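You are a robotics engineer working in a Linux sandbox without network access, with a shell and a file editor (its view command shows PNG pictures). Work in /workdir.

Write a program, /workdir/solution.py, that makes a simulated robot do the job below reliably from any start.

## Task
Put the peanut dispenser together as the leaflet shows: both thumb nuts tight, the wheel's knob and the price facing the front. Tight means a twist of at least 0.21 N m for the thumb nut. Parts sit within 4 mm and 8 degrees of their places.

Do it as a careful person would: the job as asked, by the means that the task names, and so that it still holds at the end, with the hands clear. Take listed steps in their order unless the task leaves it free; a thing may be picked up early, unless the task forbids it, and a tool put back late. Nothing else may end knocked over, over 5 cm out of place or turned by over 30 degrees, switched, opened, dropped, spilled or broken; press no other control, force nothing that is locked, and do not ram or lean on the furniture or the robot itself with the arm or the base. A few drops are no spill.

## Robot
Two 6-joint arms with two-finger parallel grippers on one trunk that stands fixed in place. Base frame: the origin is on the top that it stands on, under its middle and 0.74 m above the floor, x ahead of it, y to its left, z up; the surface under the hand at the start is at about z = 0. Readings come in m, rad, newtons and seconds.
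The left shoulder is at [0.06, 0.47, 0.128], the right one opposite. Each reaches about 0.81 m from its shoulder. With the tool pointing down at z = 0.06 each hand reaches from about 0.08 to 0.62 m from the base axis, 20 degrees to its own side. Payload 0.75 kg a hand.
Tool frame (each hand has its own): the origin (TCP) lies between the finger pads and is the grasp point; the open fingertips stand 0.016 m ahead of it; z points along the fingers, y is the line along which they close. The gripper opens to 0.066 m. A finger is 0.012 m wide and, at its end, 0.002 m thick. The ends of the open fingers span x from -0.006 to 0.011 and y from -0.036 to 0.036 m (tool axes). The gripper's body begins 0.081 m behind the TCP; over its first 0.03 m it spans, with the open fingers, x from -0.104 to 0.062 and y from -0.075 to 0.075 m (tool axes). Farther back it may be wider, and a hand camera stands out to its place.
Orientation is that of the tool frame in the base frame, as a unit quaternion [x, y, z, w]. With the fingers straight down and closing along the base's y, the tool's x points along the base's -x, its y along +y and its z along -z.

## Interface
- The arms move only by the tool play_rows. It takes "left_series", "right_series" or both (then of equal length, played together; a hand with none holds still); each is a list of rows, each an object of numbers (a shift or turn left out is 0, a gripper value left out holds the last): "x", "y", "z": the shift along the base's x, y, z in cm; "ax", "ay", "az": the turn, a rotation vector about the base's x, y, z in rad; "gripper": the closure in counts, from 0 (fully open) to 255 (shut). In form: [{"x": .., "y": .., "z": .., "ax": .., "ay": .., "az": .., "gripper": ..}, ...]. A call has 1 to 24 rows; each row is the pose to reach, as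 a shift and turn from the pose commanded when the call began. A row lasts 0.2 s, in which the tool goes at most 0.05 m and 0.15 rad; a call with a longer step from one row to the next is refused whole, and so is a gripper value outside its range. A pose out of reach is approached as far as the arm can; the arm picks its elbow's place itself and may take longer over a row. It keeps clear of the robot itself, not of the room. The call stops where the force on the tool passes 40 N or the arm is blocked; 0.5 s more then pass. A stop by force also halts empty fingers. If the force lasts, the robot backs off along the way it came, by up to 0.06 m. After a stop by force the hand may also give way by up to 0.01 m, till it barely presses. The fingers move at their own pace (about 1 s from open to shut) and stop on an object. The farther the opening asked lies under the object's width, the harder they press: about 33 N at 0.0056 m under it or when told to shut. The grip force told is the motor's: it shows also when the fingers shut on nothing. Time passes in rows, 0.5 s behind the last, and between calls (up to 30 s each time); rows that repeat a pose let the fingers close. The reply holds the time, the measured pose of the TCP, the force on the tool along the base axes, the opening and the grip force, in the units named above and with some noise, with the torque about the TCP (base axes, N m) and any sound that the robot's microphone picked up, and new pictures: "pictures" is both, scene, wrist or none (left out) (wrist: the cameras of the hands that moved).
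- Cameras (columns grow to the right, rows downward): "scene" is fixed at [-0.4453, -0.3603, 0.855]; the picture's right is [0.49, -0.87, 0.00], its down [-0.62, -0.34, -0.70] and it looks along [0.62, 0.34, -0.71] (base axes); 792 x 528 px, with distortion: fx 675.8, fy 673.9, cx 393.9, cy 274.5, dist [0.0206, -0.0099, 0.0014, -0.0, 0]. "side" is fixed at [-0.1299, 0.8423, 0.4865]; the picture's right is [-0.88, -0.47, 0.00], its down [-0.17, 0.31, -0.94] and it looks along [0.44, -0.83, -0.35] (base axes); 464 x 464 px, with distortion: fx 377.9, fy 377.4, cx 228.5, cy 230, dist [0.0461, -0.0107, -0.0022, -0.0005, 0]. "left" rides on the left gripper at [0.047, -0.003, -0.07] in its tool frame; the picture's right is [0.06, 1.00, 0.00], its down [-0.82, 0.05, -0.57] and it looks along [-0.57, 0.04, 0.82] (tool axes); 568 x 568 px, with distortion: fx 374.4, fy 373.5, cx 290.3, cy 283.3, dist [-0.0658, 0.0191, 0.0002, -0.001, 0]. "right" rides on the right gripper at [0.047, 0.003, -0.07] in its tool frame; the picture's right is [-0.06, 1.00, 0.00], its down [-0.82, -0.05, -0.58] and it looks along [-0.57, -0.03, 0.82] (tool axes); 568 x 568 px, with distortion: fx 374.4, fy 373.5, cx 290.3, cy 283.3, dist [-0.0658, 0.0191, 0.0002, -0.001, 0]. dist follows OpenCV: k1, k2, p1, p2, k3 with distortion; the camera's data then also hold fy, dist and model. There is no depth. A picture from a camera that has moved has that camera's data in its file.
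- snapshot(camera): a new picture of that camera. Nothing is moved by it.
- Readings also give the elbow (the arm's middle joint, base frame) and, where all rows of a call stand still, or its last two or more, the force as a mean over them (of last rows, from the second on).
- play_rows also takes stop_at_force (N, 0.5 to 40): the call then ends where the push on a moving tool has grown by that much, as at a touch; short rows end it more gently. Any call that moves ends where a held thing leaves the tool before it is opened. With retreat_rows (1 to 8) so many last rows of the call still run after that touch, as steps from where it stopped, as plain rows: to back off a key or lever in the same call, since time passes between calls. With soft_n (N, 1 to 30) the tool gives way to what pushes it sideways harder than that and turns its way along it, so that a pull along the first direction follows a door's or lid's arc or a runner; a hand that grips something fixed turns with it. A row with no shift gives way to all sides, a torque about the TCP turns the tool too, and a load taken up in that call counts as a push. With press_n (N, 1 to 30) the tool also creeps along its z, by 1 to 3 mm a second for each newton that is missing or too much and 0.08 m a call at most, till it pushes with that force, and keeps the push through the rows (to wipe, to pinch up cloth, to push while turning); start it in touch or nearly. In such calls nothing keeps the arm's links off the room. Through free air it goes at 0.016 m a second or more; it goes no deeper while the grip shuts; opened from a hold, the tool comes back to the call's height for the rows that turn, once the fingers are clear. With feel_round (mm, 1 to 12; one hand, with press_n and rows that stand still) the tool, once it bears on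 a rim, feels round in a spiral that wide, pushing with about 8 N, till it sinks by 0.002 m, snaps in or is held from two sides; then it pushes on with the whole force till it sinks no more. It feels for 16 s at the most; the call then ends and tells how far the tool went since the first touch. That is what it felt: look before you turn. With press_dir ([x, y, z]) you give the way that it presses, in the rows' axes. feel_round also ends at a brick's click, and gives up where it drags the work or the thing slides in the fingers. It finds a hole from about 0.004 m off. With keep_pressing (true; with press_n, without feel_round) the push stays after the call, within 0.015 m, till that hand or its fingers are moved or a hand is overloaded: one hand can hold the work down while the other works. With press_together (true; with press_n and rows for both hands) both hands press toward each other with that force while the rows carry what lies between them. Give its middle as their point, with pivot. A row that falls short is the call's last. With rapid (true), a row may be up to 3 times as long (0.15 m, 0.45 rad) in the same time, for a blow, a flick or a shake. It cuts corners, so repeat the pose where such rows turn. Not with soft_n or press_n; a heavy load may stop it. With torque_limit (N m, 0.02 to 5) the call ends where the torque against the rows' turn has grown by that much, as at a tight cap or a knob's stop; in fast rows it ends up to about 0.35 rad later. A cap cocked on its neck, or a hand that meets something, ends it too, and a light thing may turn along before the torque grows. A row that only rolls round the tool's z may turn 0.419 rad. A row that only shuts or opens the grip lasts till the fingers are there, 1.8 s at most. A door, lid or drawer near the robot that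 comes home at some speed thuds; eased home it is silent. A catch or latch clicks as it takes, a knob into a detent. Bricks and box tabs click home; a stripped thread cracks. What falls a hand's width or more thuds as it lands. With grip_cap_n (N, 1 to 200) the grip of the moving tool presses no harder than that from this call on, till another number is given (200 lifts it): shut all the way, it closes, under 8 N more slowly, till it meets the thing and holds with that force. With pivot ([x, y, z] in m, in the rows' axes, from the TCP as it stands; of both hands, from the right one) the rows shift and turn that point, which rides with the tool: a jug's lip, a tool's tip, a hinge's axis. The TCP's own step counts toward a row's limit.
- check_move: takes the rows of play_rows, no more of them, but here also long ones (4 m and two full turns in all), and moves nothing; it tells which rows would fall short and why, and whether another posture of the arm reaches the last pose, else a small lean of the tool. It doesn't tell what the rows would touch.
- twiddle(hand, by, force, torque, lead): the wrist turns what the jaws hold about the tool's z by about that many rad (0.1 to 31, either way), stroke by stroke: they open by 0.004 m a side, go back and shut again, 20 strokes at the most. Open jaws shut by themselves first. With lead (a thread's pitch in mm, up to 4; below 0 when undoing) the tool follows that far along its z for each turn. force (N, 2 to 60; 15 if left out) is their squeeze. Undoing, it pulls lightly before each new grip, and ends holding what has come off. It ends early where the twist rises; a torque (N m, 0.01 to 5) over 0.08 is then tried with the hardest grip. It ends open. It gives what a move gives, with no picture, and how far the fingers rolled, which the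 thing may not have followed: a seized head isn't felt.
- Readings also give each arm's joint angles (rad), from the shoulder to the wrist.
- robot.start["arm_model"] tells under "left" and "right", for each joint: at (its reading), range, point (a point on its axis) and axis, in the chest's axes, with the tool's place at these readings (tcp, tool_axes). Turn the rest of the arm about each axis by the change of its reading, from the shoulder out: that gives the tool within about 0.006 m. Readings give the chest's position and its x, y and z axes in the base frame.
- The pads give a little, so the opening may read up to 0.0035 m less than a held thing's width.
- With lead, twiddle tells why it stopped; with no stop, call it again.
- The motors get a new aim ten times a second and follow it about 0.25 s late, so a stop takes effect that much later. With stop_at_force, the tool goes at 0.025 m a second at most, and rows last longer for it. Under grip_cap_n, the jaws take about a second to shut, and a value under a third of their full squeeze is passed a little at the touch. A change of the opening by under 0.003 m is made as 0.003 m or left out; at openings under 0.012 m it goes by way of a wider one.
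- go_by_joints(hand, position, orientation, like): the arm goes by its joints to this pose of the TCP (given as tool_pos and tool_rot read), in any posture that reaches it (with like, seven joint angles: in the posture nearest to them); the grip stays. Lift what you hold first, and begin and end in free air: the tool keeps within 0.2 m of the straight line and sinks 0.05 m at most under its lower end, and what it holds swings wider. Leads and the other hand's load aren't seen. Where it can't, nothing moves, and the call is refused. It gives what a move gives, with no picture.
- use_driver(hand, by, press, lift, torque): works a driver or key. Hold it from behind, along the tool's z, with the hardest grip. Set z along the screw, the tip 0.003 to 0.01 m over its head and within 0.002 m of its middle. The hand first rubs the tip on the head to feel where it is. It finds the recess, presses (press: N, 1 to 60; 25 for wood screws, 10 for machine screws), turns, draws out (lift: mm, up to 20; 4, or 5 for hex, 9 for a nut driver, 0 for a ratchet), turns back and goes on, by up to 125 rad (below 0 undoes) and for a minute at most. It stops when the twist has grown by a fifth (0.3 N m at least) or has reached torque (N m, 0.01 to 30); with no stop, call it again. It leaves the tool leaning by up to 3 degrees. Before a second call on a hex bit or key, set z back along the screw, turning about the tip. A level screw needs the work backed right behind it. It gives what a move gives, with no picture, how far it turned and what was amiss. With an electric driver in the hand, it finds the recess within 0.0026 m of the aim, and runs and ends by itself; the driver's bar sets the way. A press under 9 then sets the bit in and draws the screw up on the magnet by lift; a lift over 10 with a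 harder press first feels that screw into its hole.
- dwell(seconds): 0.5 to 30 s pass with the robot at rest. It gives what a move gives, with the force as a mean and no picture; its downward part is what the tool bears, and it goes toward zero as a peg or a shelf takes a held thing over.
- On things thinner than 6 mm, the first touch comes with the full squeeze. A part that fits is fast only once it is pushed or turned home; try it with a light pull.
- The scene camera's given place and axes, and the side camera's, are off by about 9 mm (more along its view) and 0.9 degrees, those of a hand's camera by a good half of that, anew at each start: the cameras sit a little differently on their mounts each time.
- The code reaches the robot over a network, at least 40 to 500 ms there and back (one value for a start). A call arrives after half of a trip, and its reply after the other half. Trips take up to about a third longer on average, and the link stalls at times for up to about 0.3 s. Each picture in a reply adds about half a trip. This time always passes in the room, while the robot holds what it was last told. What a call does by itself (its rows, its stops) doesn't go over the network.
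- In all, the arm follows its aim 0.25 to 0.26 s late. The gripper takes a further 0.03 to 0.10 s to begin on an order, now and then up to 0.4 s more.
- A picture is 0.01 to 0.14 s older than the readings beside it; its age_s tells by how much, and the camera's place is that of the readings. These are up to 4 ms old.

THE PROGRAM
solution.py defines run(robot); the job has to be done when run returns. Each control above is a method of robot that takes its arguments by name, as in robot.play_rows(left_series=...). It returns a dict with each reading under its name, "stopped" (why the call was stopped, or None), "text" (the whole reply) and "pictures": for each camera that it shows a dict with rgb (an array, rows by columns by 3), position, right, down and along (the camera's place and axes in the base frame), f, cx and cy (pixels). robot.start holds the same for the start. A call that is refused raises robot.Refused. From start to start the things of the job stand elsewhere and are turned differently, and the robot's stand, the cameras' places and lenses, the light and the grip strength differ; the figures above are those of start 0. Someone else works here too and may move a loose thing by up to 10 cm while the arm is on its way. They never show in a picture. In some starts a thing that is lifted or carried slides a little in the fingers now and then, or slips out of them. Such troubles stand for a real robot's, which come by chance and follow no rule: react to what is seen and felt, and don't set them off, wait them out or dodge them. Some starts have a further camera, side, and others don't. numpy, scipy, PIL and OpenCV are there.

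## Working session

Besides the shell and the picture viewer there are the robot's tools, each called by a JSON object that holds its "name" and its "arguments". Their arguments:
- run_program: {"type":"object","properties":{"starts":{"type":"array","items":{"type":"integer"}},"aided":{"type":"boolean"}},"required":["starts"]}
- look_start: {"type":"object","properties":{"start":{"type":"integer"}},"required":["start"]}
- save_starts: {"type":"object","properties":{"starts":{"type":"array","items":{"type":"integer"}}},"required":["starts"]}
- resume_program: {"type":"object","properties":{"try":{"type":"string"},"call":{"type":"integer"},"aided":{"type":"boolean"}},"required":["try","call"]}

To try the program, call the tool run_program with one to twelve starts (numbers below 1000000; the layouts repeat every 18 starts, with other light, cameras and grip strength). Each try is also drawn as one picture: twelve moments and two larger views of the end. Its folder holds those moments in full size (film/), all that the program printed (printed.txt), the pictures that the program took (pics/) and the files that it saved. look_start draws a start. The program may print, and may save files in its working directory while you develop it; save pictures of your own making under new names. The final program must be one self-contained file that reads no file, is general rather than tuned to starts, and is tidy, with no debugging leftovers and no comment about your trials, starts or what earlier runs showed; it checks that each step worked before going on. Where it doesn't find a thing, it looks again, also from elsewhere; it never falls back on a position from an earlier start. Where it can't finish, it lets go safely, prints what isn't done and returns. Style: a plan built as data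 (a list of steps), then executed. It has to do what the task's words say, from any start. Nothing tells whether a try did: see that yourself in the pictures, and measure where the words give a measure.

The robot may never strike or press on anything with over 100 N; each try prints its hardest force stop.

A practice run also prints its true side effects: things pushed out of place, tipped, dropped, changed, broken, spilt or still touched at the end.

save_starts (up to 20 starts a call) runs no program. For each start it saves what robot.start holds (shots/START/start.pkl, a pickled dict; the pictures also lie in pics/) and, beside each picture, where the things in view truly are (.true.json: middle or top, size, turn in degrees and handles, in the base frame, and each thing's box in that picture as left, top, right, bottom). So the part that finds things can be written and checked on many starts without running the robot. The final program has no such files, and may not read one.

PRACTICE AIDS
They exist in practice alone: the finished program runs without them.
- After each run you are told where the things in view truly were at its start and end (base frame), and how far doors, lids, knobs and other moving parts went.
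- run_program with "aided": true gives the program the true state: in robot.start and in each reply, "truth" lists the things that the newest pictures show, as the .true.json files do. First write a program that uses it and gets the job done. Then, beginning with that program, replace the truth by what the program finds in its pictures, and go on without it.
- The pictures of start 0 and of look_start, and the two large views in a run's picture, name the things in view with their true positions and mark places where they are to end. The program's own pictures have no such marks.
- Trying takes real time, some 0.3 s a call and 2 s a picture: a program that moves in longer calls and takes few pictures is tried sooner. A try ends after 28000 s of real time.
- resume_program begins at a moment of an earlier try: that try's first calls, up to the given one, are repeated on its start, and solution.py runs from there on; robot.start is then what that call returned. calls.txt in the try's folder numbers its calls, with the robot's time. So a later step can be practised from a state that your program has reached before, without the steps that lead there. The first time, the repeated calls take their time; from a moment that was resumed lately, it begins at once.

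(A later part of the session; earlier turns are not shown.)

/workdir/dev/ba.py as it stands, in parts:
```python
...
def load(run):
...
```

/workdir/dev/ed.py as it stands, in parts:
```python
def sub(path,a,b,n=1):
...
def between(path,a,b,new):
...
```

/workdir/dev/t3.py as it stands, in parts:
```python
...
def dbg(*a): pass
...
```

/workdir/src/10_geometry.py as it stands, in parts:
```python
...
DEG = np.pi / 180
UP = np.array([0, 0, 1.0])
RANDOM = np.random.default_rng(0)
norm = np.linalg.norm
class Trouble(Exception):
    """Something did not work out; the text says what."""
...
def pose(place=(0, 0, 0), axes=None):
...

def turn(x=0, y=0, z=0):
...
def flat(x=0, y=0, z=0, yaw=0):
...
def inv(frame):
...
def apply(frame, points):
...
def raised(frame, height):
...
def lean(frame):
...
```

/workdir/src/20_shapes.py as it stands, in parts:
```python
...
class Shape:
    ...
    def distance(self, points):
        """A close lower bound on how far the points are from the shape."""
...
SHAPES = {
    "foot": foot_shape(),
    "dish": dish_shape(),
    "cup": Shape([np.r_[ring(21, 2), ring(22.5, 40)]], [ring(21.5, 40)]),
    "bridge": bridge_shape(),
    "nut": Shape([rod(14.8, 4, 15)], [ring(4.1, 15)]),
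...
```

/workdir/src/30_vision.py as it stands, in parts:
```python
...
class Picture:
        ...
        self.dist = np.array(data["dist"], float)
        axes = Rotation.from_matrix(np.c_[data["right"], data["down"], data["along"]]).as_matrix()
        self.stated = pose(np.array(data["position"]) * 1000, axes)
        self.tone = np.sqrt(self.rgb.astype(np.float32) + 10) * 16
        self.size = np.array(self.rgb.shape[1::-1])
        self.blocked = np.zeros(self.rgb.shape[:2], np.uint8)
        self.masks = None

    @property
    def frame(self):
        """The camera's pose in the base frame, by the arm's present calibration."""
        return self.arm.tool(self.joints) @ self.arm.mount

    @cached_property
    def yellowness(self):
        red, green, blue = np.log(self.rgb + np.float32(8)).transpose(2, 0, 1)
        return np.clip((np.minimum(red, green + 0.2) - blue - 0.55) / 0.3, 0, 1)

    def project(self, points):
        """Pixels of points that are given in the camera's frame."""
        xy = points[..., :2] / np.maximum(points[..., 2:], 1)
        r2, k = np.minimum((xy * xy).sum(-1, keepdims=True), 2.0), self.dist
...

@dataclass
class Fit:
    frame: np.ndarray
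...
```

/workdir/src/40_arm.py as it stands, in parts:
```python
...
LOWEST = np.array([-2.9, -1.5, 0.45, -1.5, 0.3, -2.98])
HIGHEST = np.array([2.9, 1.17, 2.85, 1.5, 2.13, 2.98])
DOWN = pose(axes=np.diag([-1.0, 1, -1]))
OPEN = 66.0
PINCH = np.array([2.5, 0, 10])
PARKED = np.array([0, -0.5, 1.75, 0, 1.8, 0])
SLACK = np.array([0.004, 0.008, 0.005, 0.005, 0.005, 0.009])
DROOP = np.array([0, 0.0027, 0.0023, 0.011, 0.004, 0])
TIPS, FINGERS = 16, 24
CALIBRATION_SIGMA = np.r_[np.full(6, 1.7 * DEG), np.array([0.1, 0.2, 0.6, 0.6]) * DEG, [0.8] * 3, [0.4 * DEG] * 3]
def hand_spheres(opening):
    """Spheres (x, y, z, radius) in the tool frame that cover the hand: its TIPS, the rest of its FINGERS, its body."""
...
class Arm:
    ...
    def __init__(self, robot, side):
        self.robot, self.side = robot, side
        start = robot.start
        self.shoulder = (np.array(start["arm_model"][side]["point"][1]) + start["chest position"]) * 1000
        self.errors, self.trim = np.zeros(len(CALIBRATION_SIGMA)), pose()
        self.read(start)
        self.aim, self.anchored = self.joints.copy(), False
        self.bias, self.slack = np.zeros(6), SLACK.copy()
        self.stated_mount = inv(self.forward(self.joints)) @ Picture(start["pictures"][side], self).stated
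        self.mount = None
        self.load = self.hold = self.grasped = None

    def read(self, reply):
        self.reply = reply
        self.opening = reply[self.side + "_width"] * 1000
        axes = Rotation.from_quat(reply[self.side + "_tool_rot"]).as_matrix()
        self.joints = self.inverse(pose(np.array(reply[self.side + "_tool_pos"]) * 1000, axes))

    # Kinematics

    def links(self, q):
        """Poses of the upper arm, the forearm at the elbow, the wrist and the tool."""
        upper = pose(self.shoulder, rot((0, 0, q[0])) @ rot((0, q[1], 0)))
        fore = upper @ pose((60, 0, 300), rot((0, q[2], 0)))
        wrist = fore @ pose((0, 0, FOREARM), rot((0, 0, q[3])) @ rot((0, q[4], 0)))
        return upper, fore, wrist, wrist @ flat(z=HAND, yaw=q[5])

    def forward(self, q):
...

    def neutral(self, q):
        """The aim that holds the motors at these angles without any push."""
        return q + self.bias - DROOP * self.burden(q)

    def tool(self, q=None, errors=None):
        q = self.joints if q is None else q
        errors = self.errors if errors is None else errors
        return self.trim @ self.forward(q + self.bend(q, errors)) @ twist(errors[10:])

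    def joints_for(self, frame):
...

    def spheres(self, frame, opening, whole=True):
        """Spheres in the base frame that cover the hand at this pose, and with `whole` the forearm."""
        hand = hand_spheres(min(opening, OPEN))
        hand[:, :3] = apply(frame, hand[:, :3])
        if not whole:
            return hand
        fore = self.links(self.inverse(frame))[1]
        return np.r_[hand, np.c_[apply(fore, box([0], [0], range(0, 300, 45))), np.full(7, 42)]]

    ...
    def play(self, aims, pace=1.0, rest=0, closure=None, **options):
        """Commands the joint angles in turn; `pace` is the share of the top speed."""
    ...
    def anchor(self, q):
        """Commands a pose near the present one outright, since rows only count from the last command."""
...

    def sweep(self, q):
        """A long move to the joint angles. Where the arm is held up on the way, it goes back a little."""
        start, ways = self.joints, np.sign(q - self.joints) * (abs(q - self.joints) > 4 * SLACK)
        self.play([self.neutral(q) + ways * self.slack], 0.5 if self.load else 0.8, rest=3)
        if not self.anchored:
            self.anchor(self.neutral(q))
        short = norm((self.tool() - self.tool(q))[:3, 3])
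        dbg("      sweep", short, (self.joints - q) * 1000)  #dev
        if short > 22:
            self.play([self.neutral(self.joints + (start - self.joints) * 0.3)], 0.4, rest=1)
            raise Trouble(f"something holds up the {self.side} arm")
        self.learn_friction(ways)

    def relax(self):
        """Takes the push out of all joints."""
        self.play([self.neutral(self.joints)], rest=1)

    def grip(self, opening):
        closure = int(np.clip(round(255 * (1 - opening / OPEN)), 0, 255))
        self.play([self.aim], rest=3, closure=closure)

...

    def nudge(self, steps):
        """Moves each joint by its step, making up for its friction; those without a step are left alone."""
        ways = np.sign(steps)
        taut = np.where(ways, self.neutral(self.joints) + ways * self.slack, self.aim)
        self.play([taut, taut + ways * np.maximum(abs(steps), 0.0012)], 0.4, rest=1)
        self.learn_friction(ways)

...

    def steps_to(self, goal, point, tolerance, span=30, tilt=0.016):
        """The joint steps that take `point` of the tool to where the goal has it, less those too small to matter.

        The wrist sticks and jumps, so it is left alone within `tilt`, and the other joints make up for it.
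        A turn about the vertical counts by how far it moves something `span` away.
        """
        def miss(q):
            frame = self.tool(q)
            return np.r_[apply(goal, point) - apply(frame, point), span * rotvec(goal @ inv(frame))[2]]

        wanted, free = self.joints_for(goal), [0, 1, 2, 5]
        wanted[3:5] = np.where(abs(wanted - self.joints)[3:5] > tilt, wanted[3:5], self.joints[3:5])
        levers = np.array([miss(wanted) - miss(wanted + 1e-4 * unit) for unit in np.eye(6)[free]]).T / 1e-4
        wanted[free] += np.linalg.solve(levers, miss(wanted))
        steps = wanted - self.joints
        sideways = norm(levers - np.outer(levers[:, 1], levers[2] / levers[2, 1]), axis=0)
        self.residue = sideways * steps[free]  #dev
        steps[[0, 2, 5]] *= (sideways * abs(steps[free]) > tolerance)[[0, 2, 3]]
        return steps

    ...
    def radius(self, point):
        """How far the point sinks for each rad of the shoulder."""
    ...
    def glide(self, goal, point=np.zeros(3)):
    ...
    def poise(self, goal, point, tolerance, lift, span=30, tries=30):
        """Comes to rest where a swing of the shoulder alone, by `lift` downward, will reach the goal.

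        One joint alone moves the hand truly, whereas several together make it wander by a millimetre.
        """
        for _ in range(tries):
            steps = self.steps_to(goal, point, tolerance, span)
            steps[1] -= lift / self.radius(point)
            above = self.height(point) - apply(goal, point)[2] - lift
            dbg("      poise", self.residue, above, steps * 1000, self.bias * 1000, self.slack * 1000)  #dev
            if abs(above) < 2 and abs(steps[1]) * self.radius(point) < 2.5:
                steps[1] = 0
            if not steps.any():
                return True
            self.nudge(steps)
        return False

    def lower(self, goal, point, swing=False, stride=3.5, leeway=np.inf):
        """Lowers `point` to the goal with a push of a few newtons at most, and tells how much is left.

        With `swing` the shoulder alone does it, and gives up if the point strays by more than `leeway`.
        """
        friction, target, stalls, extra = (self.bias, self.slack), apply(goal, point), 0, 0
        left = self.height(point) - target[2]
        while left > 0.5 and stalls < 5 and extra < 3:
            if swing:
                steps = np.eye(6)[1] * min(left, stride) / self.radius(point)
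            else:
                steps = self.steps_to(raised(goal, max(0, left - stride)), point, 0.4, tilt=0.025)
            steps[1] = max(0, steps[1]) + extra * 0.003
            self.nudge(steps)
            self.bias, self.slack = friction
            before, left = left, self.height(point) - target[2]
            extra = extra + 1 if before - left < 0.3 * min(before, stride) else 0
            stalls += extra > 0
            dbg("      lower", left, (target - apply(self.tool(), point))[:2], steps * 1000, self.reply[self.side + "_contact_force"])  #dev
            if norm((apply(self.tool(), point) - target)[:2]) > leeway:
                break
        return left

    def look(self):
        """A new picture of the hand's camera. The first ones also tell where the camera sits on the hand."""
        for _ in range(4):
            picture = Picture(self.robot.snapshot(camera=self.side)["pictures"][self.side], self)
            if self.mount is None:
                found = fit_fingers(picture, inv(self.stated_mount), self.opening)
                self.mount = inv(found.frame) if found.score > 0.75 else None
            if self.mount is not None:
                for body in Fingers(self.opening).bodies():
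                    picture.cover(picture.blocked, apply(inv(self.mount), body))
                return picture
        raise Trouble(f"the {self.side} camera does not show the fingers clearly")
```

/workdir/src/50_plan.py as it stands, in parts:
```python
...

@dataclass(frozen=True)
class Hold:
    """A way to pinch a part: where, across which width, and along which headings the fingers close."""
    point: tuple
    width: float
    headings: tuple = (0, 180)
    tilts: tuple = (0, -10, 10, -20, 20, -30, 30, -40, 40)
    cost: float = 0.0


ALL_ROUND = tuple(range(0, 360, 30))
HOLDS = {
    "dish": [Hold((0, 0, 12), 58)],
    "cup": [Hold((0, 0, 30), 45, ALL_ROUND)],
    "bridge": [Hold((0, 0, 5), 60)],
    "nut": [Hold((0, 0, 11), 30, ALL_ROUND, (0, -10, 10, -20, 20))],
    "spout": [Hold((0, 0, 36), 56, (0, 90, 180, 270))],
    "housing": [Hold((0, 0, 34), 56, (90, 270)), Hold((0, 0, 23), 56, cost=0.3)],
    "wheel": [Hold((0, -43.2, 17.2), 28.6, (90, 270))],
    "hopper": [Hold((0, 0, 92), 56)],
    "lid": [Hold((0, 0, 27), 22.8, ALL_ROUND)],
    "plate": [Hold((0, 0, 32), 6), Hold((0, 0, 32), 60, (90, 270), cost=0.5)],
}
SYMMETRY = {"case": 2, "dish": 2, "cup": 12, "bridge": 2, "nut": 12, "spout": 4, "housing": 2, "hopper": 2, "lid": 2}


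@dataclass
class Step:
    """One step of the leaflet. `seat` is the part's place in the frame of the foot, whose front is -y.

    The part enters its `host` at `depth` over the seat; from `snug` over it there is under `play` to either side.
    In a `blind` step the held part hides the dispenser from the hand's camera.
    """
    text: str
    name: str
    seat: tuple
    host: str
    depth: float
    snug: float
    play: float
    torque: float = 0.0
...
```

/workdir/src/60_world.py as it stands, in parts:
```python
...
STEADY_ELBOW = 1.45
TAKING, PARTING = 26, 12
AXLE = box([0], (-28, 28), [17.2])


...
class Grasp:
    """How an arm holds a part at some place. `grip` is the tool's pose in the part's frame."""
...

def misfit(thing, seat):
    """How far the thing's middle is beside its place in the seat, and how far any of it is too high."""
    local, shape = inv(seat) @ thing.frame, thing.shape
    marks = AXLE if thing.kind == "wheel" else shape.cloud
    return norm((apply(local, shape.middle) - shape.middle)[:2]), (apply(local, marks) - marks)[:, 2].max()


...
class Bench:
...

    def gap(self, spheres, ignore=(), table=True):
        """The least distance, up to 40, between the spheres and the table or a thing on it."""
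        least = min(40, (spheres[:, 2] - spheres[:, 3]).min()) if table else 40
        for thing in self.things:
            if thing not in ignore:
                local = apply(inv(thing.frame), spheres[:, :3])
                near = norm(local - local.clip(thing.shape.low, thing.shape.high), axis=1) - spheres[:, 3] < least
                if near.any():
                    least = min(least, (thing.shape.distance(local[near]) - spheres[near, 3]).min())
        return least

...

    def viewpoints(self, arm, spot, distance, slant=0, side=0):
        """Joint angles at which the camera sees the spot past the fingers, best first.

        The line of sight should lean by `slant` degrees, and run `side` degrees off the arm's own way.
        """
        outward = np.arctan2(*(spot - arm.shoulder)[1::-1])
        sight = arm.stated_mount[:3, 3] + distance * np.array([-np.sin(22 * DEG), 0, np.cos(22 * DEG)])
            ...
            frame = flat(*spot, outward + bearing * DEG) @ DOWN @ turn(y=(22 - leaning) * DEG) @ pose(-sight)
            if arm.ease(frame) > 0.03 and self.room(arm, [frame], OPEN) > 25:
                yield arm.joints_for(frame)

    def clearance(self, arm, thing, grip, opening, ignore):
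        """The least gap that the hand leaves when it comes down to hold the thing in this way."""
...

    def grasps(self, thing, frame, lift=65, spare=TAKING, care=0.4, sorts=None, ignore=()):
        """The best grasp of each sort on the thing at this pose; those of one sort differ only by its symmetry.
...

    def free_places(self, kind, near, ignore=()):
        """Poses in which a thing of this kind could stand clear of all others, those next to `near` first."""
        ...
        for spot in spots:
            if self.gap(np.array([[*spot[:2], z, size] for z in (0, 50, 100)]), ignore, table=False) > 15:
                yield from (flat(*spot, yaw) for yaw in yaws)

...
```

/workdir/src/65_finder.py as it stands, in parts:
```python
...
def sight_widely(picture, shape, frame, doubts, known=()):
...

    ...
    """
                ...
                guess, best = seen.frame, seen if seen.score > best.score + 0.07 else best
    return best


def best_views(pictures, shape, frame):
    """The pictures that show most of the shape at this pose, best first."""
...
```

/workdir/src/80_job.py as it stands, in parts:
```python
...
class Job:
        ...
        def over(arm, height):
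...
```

```bash
cd /workdir; python - <<'E'
exec(open('dev/ed.py').read())
sub('40','''SLACK = np.array([0.004, 0.008, 0.005, 0.005, 0.005, 0.009])
DROOP = np.array([0, 0.0027, 0.0023, 0.011, 0.004, 0])
''','''WAIST, SHOULDER, ELBOW, _, _, ROLL = np.eye(6)
DROOP = np.array([0, 0.0027, 0.0023, 0.011, 0.004, 0])
FRICTION, FRICTION_BY_LOAD = np.array([0.0023, 0.0005, 0.006, 0.0025, 0.0035, 0.004]), 0.002 * SHOULDER
''')
sub('40','WAIST, SHOULDER, ELBOW, _, _, ROLL = np.eye(6)','SHOULDER, ROLL = np.eye(6)[[1, 5]]')
sub('40','        self.bias, self.slack = np.zeros(6), SLACK.copy()\n','        self.drag = np.zeros((2, 6))\n')
between('40','    def neutral(','    def tool(','''    def taut(self, q, ways=np.zeros(6)):
        """The aim that holds the motors at these angles, each on the point of moving in its way (-1, 0 or 1)."""
        burden = self.burden(q)
        friction = FRICTION + FRICTION_BY_LOAD * burden + np.where(ways > 0, *self.drag)
        return q - DROOP * burden + ways * friction

''')
between('40','    def sweep(','    def grip(','''    def sweep(self, q):
        """A long move to the joint angles. Where the arm is held up on the way, it goes back a little."""
        start, self.drag = self.joints, np.zeros((2, 6))
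        self.play([self.taut(q, np.sign(q - start) * (abs(q - start) > 0.02))], 0.5 if self.load else 0.8, rest=3)
        if not self.anchored:
            self.anchor(self.taut(q))
        short = norm((self.tool() - self.tool(q))[:3, 3])
        dbg("      sweep", short, (self.joints - q) * 1000)  #dev
        if short > 22:
            self.play([self.taut(self.joints + (start - self.joints) * 0.3)], 0.4, rest=1)
            raise Trouble(f"something holds up the {self.side} arm")

    def relax(self):
        """Takes the push out of all joints."""
        self.play([self.taut(self.joints)], rest=1)

''')
between('40','    def nudge(','    def steps_to(','''    def nudge(self, steps, learn=True):
        """Moves each joint by its step, making up for its friction; those without a step are left alone.

        With `learn`, how far a joint then stays behind its aim is added to its `drag` in that way.
        """
        start, ways = self.joints, np.sign(steps)
        taut = np.where(ways, self.taut(start, ways), self.aim)
        self.play([taut, taut + ways * np.maximum(abs(steps), 0.0012)], 0.4, rest=1)
        if learn:
            behind = (self.aim - self.taut(self.joints, ways)) * ways
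            stuck = (self.joints - start) * ways < 0.0005
            self.drag = np.clip(self.drag + np.array([ways > 0, ways < 0]) * behind * np.where(stuck, 1, 0.4), -0.008, 0.015)

''')
sub('40','steps * 1000, self.bias * 1000, self.slack * 1000)','steps * 1000, (self.drag[:, :3] * 1000).ravel().round())')
between('40','    def lower(','    def look(','''    def lower(self, goal, point, way=UP, swing=False, stride=3.5, leeway=np.inf):
        """Brings `point` to the goal against the direction `way`, pushing only lightly. Tells how much is left.

        With `swing` the shoulder alone does it, and gives up if the point strays by more than `leeway`.
        """
        def rest():
            return apply(self.tool(), point) - apply(goal, point)

        left, stalls, extra = rest() @ way, 0, 0
        while left > 0.5 and stalls < 5 and extra < 3:
            if swing:
                steps = SHOULDER * min(left, stride) / self.radius(point)
            else:
                steps = self.steps_to(pose(way * max(0, left - stride)) @ goal, point, 0.4, tilt=0.025)
            if way is UP:
                steps[1] = max(0, steps[1]) + extra * 0.003
            self.nudge(steps, learn=way is not UP)
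            before, left = left, rest() @ way
            extra = extra + 1 if before - left < 0.3 * min(before, stride) else 0
            stalls += extra > 0
            dbg("      lower", left, -rest()[:2], steps * 1000, self.reply[self.side + "_contact_force"])  #dev
            if norm(rest()[:2]) > leeway:
                break
        return left

''')
E
sed -n '/def steps_to/,/def lower/p' src/40_arm.py | head -5; cat dev/t3.py dev/t7.py
```

```text
    def steps_to(self, goal, point, tolerance, span=30, tilt=0.016):
        """The joint steps that take `point` of the tool to where the goal has it, less those too small to matter.

        The wrist sticks and jumps, so it is left alone within `tilt`, and the other joints make up for it.
        A turn about the vertical counts by how far it moves something `span` away.
exec(open('/workdir/dev/lib.py').read())
log,notes=load_run('runs/012_start2')
class R: pass
robot=R(); robot.start=log[0][3]
def dbg(*a): pass
for n in (map(int,sys.argv[1:]) if len(sys.argv)>1 else range(18)):
    t0=time.time(); job=Job(robot); L=layout(n); L.setdefault('foot',flat(280,-80,0,-np.pi/2))
    for k,f in L.items():
        t=Thing(k.split()[0],f); job.bench.things.append(t)
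        if t.kind in HOLDS: job.loose.append(t)
        if k=='foot': job.foot=job.built['foot']=t
    out=[]
    for step in PLAN:
        def take(thing,g,w): job.lose(thing); g.arm.load=Thing(thing.kind,inv(w.grip)); out.append('%s:%s%d'%(step.name[:2] if step.kind=='nut' else thing.kind[:3],g.arm.side[0],g.tilt))
        def set_down(arm,f): t=Thing(arm.load.kind,f); arm.load=None; job.bench.things.append(t); job.loose.append(t); out[-1]+='>'
        job.take=take; job.rehearse=lambda *a:None; job.set_down=set_down; job.seek=lambda k:(_ for _ in ()).throw(Trouble('unseen'))
        try:
            arm=job.fetch(step)[0]; out[-1]+='/%.2f'%arm.joints_for(raised(job.seat(step)@inv(arm.load.frame),step.snug))[2]; arm.load=None
        except Trouble as e: out.append('!!'+step.name+str(e)[:6])
        t=Thing(step.kind,job.seat(step)); job.bench.things.append(t); job.built[step.name]=t
    print(n,'%.0fs'%(time.time()-t0),' '.join(out),flush=True)
exec(open('/workdir/dev/lib.py').read())
V='-v' in sys.argv
if not V: dbg=lambda *a:None
for n in [int(x) for x in sys.argv[1].split(',')]:
    arms,pics,TR=replay('runs/006_start%d'%n); t=time.time()
    b=Bench(arms); cal=None
    for a in arms:
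        mine=[p for p in pics if p.arm is a]
        for p in mine: p.masks=colours(p)
        mine.sort(key=lambda p:-(p.masks['green']&(p.blocked==0)).sum())
        for p in mine[:3]:
            s,f=search("foot",[p],[],None,(8,8,15),(3,3,4))
            if s>0.5:
                g=sight(p,SHAPES['foot'],f,spread((8,8,15),(3,3,4)))
                if cal is None: foot=Thing('foot',f); cal=Calibration(arms,foot)
                if cal.add(p,inv(p.frame)@g.frame): break
        for p in best_views(mine,foot.shape,foot.frame):
            if p not in [v[0] for v in cal.views]: cal.add(p)
    print(n,'foot',mmdeg(inv(TR['foot'])@foot.frame),len(cal.views),'%.1fs'%(time.time()-t))
    b.things.append(foot); out=[]
    for k in 'board bridge plate case leaflet lid housing dish spout hopper wheel cup nut nut'.split():
        t=time.time(); s,f=search(k,pics,[x for x in b.things if not(x.kind=='board' and k in('bridge','plate'))])
        if f is None: out.append(k+' NONE'); continue
        b.things.append(Thing(k,f))
        c=[v for kk,v in TR.items() if kk.split()[0]==k] or [f]; e=min((inv(v)@f for v in c),key=lambda e:norm(e[:3,3]))
        out.append('%s %.2f %.0fmm %.0fd'%(k[:4],s,norm(e[:2,3]),np.degrees(wrap(heading(e),2*np.pi/SYMMETRY.get(k,1)))))
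    print(' | '.join(out),'%.1fs'%(time.time()-t))
```

```bash
cd /workdir; python - <<'E'
exec(open('dev/ed.py').read())
between('50','@dataclass(frozen=True)\nclass Hold',None,'''@dataclass(frozen=True)
class Hold:
    """A way to pinch a part: where, across which width, along which headings and with which tilts of the hand."""
    point: tuple
    width: float
    headings: tuple = (0, 180)
    tilts: tuple = (0, -10, 10, -20, 20, -30, 30, -40, 40, -50, 50)
    cost: float = 0.0


ALL_ROUND, ACROSS = tuple(range(0, 360, 30)), (90, 270)
HOLDS = {
    "dish": [Hold((0, 0, 12), 58)],
    "cup": [Hold((0, 0, 30), 45, ALL_ROUND)],
    "bridge": [Hold((0, 0, 5), 60), Hold((0, 0, 7.2), 60, tilts=(0,), cost=1)],
    "nut": [Hold((0, 0, 11), 30, ALL_ROUND, (0, -10, 10, -20, 20))],
    "spout": [Hold((0, 0, 36), 56, (0, 180) + ACROSS)],
    "housing": [Hold((0, 0, 34), 56, ACROSS), Hold((0, 0, 23), 56, cost=0.3)],
    "wheel": [Hold((0, -43.2, 17.2), 28.6, ACROSS)],
    "hopper": [Hold((0, 0, 88), 56)],
    "lid": [Hold((0, 0, 27), 22.8, ALL_ROUND)],
    "plate": [Hold((0, 0, 32), 6), Hold((0, 0, 32), 60, ACROSS, cost=1)],
}
SYMMETRY = {"case": 2, "dish": 2, "cup": 12, "bridge": 2, "nut": 12, "spout": 4, "housing": 2, "hopper": 2, "lid": 2}


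@dataclass
class Step:
    """One step of the leaflet. `seat` is the part's place in the frame of the foot, whose front is -y.

    On its way down into its `host` the part passes `gates`: each is a height over the seat, and the
    play that is left to either side from there on. In a `blind` step the held part hides the
    dispenser from the hand's camera.
    """
    text: str
    name: str
    seat: tuple
    host: str
    gates: list
    torque: float = 0.0
    blind: bool = False

    @property
    def kind(self):
        return self.name.split()[-1]

    @property
    def depth(self):
        return self.gates[0][0]


PLAN = [
    Step("set the dish between the foot's brackets", "dish", (0, 10, 14), "foot", [(4.5, 0.8)]),
    Step("stand the cup in the dish", "cup", (0, 10, 18), "dish", [(13, 1.2)]),
    Step("lay the bridge on the posts", "bridge", (0, 10, 88), "foot", [(18.5, 0.8), (7.2, 0.7)]),
    Step("tighten the left thumb nut", "left nut", (-70, 10, 96), "foot", [(12, 0.8)], torque=0.21),
    Step("tighten the right thumb nut", "right nut", (70, 10, 96), "foot", [(12, 0.8)], torque=0.21),
    Step("hang the spout in the bridge", "spout", (0, 10, 70), "bridge", [(26, 4), (4, 1.5)]),
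    Step("set the housing in the spout", "housing", (0, 10, 104), "spout", [(8, 0.8)]),
    Step("lay the wheel in the notches, knob to the front", "wheel", (0, 10, 120.8), "housing", [(35, 2), (19, 1)]),
    Step("set the hopper in the housing", "hopper", (0, 10, 146), "housing", [(8, 0.8)], blind=True),
    Step("put the lid on the hopper", "lid", (0, 10, 246), "hopper", [(8, 0.8)], blind=True),
    Step("stand the price plate in its slot, price to the front", "plate", (-62, -54, 17), "foot", [(8, 0.8)]),
]


''')
sub('60','''TAKING, PARTING = 26, 12
''','''TAKING, PARTING = 26, 12
HOVER, FAR = 65, 40
''')
between('60','    @property\n    def top','@dataclass\nclass Grasp','''    @property
    def cloud(self):
        return apply(self.frame, self.shape.cloud)


''')
sub('60','''def misfit(thing''','''@lru_cache(maxsize=None)
def grips(kind):
    """Each hold, heading and tilt in which the hand's body clears the part, with the tool's pose in its frame."""
    found = []
    for hold in HOLDS[kind]:
        body = hand_spheres(hold.width)[FINGERS:]
        for bearing, tilt in product(hold.headings, hold.tilts):
            grip = flat(*hold.point, bearing * DEG) @ DOWN @ turn(y=tilt * DEG) @ pose(-PINCH)
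            if (SHAPES[kind].distance(apply(grip, body[:, :3])) - body[:, 3]).min() > 4.5:
                found.append((hold, bearing, tilt, grip))
    return found


def approach(frame, grip):
    """The direction from which the hand comes: from above, or along its fingers if the part has tipped over."""
    return UP if lean(frame) < 0.45 else -(frame @ grip)[:3, 2]


def misfit(thing''')
between('60','    def gap(self','    def viewpoints','''    def gaps(self, spheres, ignore=(), table=True):
        """How far each sphere is from the table and the things on it, up to FAR."""
        shape, spheres = spheres.shape[:-1], spheres.reshape(-1, 4)
        least = np.minimum(FAR, spheres[:, 2] - spheres[:, 3] if table else np.full(len(spheres), np.inf))
        for thing in self.things:
            if thing not in ignore:
                local = apply(inv(thing.frame), spheres[:, :3])
                near = norm(local - local.clip(thing.shape.low, thing.shape.high), axis=1) - spheres[:, 3] < least
                if near.any():
                    least[near] = np.minimum(least[near], thing.shape.distance(local[near]) - spheres[near, 3])
        return least.reshape(shape)

    def room(self, arm, frames, opening, load=None):
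        """The least gap that the arm and its load leave at each of these tool poses."""
        spheres = np.array([arm.spheres(frame, opening) for frame in frames])
        if load is not None:
            carried = np.array([apply(frame, load.cloud) for frame in frames])
            spheres = np.concatenate([spheres, np.pad(carried, ((0, 0), (0, 0), (0, 1)), constant_values=5)], axis=1)
        return self.gaps(spheres).min(1)

    def clearance(self, arm, frame, opening, way=UP, ignore=()):
        """The least gaps that the fingertips and the rest of the arm leave on their way to this tool pose."""
        gaps = self.gaps(np.array([arm.spheres(pose(way * z) @ frame, opening) for z in (0, 20, 40, HOVER)]), ignore)
        return gaps[:, :TIPS].min(), gaps[:, TIPS:].min()

    def route(self, arm, goal):
        """Joint angles that lead the arm to the joint angles `goal` on a short way that keeps well clear of all."""
        def room(joints):
            return self.room(arm, [arm.tool(q) for q in joints], arm.opening, arm.load)

        def length(steps):
            return norm(steps * (450, 450, 350, 150, 200, 60), axis=-1)

        def cost(a, b):
            joints = np.linspace(a, b, 2 + int(length(b - a) / 15))
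            gaps = room(joints)
            least = np.min([gap - 2 + 0.1 * length(joints - end) for end, gap in ends], axis=0).clip(max=5)
            return np.inf if (gaps < least).any() else length(b - a) * (1 + np.mean((4 - gaps / 8).clip(0) ** 3))

        def detours(q, guesses):
            frame = arm.tool(q)
            inward = (arm.shoulder - frame[:3, 3]) * (1, 1, 0)
            shifts = [inward / norm(inward) * back + UP * up for back in (0, 70, 180) for up in (0, 30, 70, 130, 240)]
            shifts += [-frame[:3, 2] * back for back in (40, 100)]
            shifted = [arm.joints_for(pose(s) @ frame) for s in shifts[1:] if arm.ease(pose(s) @ frame) > 0]
            swung = [q - SHOULDER * lift for lift in (0.12, 0.3, 0.55)]
            swung += list(RANDOM.normal(q - SHOULDER * 0.3, 0.2, (guesses, 6)))
            legs = [(cost(q, aim), aim) for aim in [q] + shifted + list(np.clip(swung, LOWEST, HIGHEST))]
            return [leg for leg in legs if leg[0] < np.inf]

        ends = list(zip((arm.joints, goal), room([arm.joints, goal])))
        for guesses in (0, 50) if ends[1][1] > 0 else ():
            pairs = product(detours(arm.joints, guesses), detours(goal, guesses))
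            best, way = np.inf, None
            for bound, a, b in sorted(((p + q + length(b - a), a, b) for (p, a), (q, b) in pairs), key=lambda w: w[0]):
                if bound >= best:
                    break
                total = bound - length(b - a) + cost(a, b)
                if total < best:
                    best, way = total, [a, b, goal]
            if way:
                dbg("   route", best, ends[0][1], ends[1][1], min(room(np.linspace(a, b, 20)).min() for a, b in zip([arm.joints] + way, way)))  #dev
                return way
        raise Trouble(f"the {arm.side} arm has no clear way")

    def travel(self, arm, goal):
        """Takes the arm to the joint angles, after the other one has got out of the way."""
        for other in self.arms:
            if other is not arm:
                self.park(other)
        self.go(arm, goal)

    def park(self, arm):
        if not arm.parked:
            self.go(arm, PARKED)

    def go(self, arm, goal):
        arm.trim = pose()
        way = [arm.joints] + self.route(arm, goal)
        for before, aim in zip(way, way[1:]):
            if norm(aim - before) > 1e-3:
                arm.sweep(aim)

    def withdraw(self, arm, heights=(10, 25, HOVER)):
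        """Lifts the hand straight up from its work, as far as the arm can and as there is room overhead."""
        def room(frame):
            return self.gaps(arm.spheres(frame, arm.opening)[TIPS:]).min()

        for frame in [raised(arm.tool(), height) for height in heights]:
            if arm.ease(frame) > -0.03 and room(frame) > min(4, room(arm.tool()) - 1):
                arm.glide(frame, PINCH)

    def widen(self, arm):
        """Opens the fingers as far as there is room."""
        openings = np.arange(OPEN, arm.opening + 2, -5)
        if len(openings):
            arm.grip(max(openings, key=lambda opening: min(6, *self.room(arm, [arm.tool()], opening))))

''')
sub('60','self.room(arm, [frame], OPEN) > 25','self.room(arm, [frame], OPEN)[0] > 25')
between('60','    def clearance(self, arm, thing, grip','    def free_places','''    def grasps(self, thing, frame, lift=HOVER, spare=TAKING, care=0.4, sorts=None, ignore=()):
        """The best grasp of each sort on the thing at this pose; those of one sort differ only by its symmetry.

        The fingers open `spare` wider than the thing. A stretched arm is unsteady, which counts by `care`.
        """
        found = {}
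        for arm, (hold, bearing, tilt, grip) in product(self.arms, grips(thing.kind)):
            sort, tool = (arm, hold, tilt, bearing % (360 // SYMMETRY.get(thing.kind, 1))), frame @ grip
            slant, way = lean(tool @ DOWN) / DEG, approach(frame, grip)
            if slant > 62 or sorts is not None and sort not in sorts:
                continue
            ease = min(arm.ease(pose(shift) @ tool) for shift in (0 * UP, lift * UP, lift * way))
            if ease <= 0:
                continue
            stretch = max(0, STEADY_ELBOW - arm.joints_for(raised(tool, lift / 3))[2])
            cost = hold.cost + slant / 80 + 4 * max(0, 0.15 - ease) + care * stretch * (1 + 2 * stretch)
            if sort not in found or cost < found[sort].cost:
                tips, rest = self.clearance(arm, tool, hold.width + spare, way, [thing, *ignore])
                cost += max(0, 1 - tips / 7) + max(0, 1.5 - rest / 12) ** 2
                if tips > 0.5 and rest > 3 and (sort not in found or cost < found[sort].cost):
                    found[sort] = Grasp(arm, hold, tilt, grip, cost)
        return found

''')
sub('60',"self.gap(np.array([[*spot[:2], z, size] for z in (0, 50, 100)]), ignore, table=False) > 15","self.gaps(np.array([[*spot[:2], z, size] for z in (0, 50, 100)]), ignore, table=False).min() > 15")
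sub('60','''        return best


    def way_to''','''        return best

    def way_to''')
sub('40','''    def spheres(self, frame, opening, whole=True):
        """Spheres in the base frame that cover the hand at this pose, and with `whole` the forearm."""
        hand = hand_spheres(min(opening, OPEN))
        hand[:, :3] = apply(frame, hand[:, :3])
        if not whole:
            return hand
''','''    def spheres(self, frame, opening):
        """Spheres in the base frame that cover the hand and the forearm at this pose."""
        hand = hand_spheres(min(opening, OPEN))
        hand[:, :3] = apply(frame, hand[:, :3])
''')
sub('40','''    # Kinematics
''','''    @property
    def parked(self):
        return abs(self.joints - PARKED).max() < 0.08

    # Kinematics
''')
E
grep -n "DOWN" src/*.py | head
```

```text
src/40_arm.py:7:DOWN = pose(axes=np.diag([-1.0, 1, -1]))
src/60_world.py:40:            grip = flat(*hold.point, bearing * DEG) @ DOWN @ turn(y=tilt * DEG) @ pose(-PINCH)
src/60_world.py:180:            frame = flat(*spot, outward + bearing * DEG) @ DOWN @ turn(y=(22 - leaning) * DEG) @ pose(-sight)
src/60_world.py:192:            slant, way = lean(tool @ DOWN) / DEG, approach(frame, grip)
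src/80_job.py:394:            q = arm.joints_for(flat(*nut.frame[:3, 3] + (0, 0, 10 + height)) @ DOWN @ pose(-point))
```

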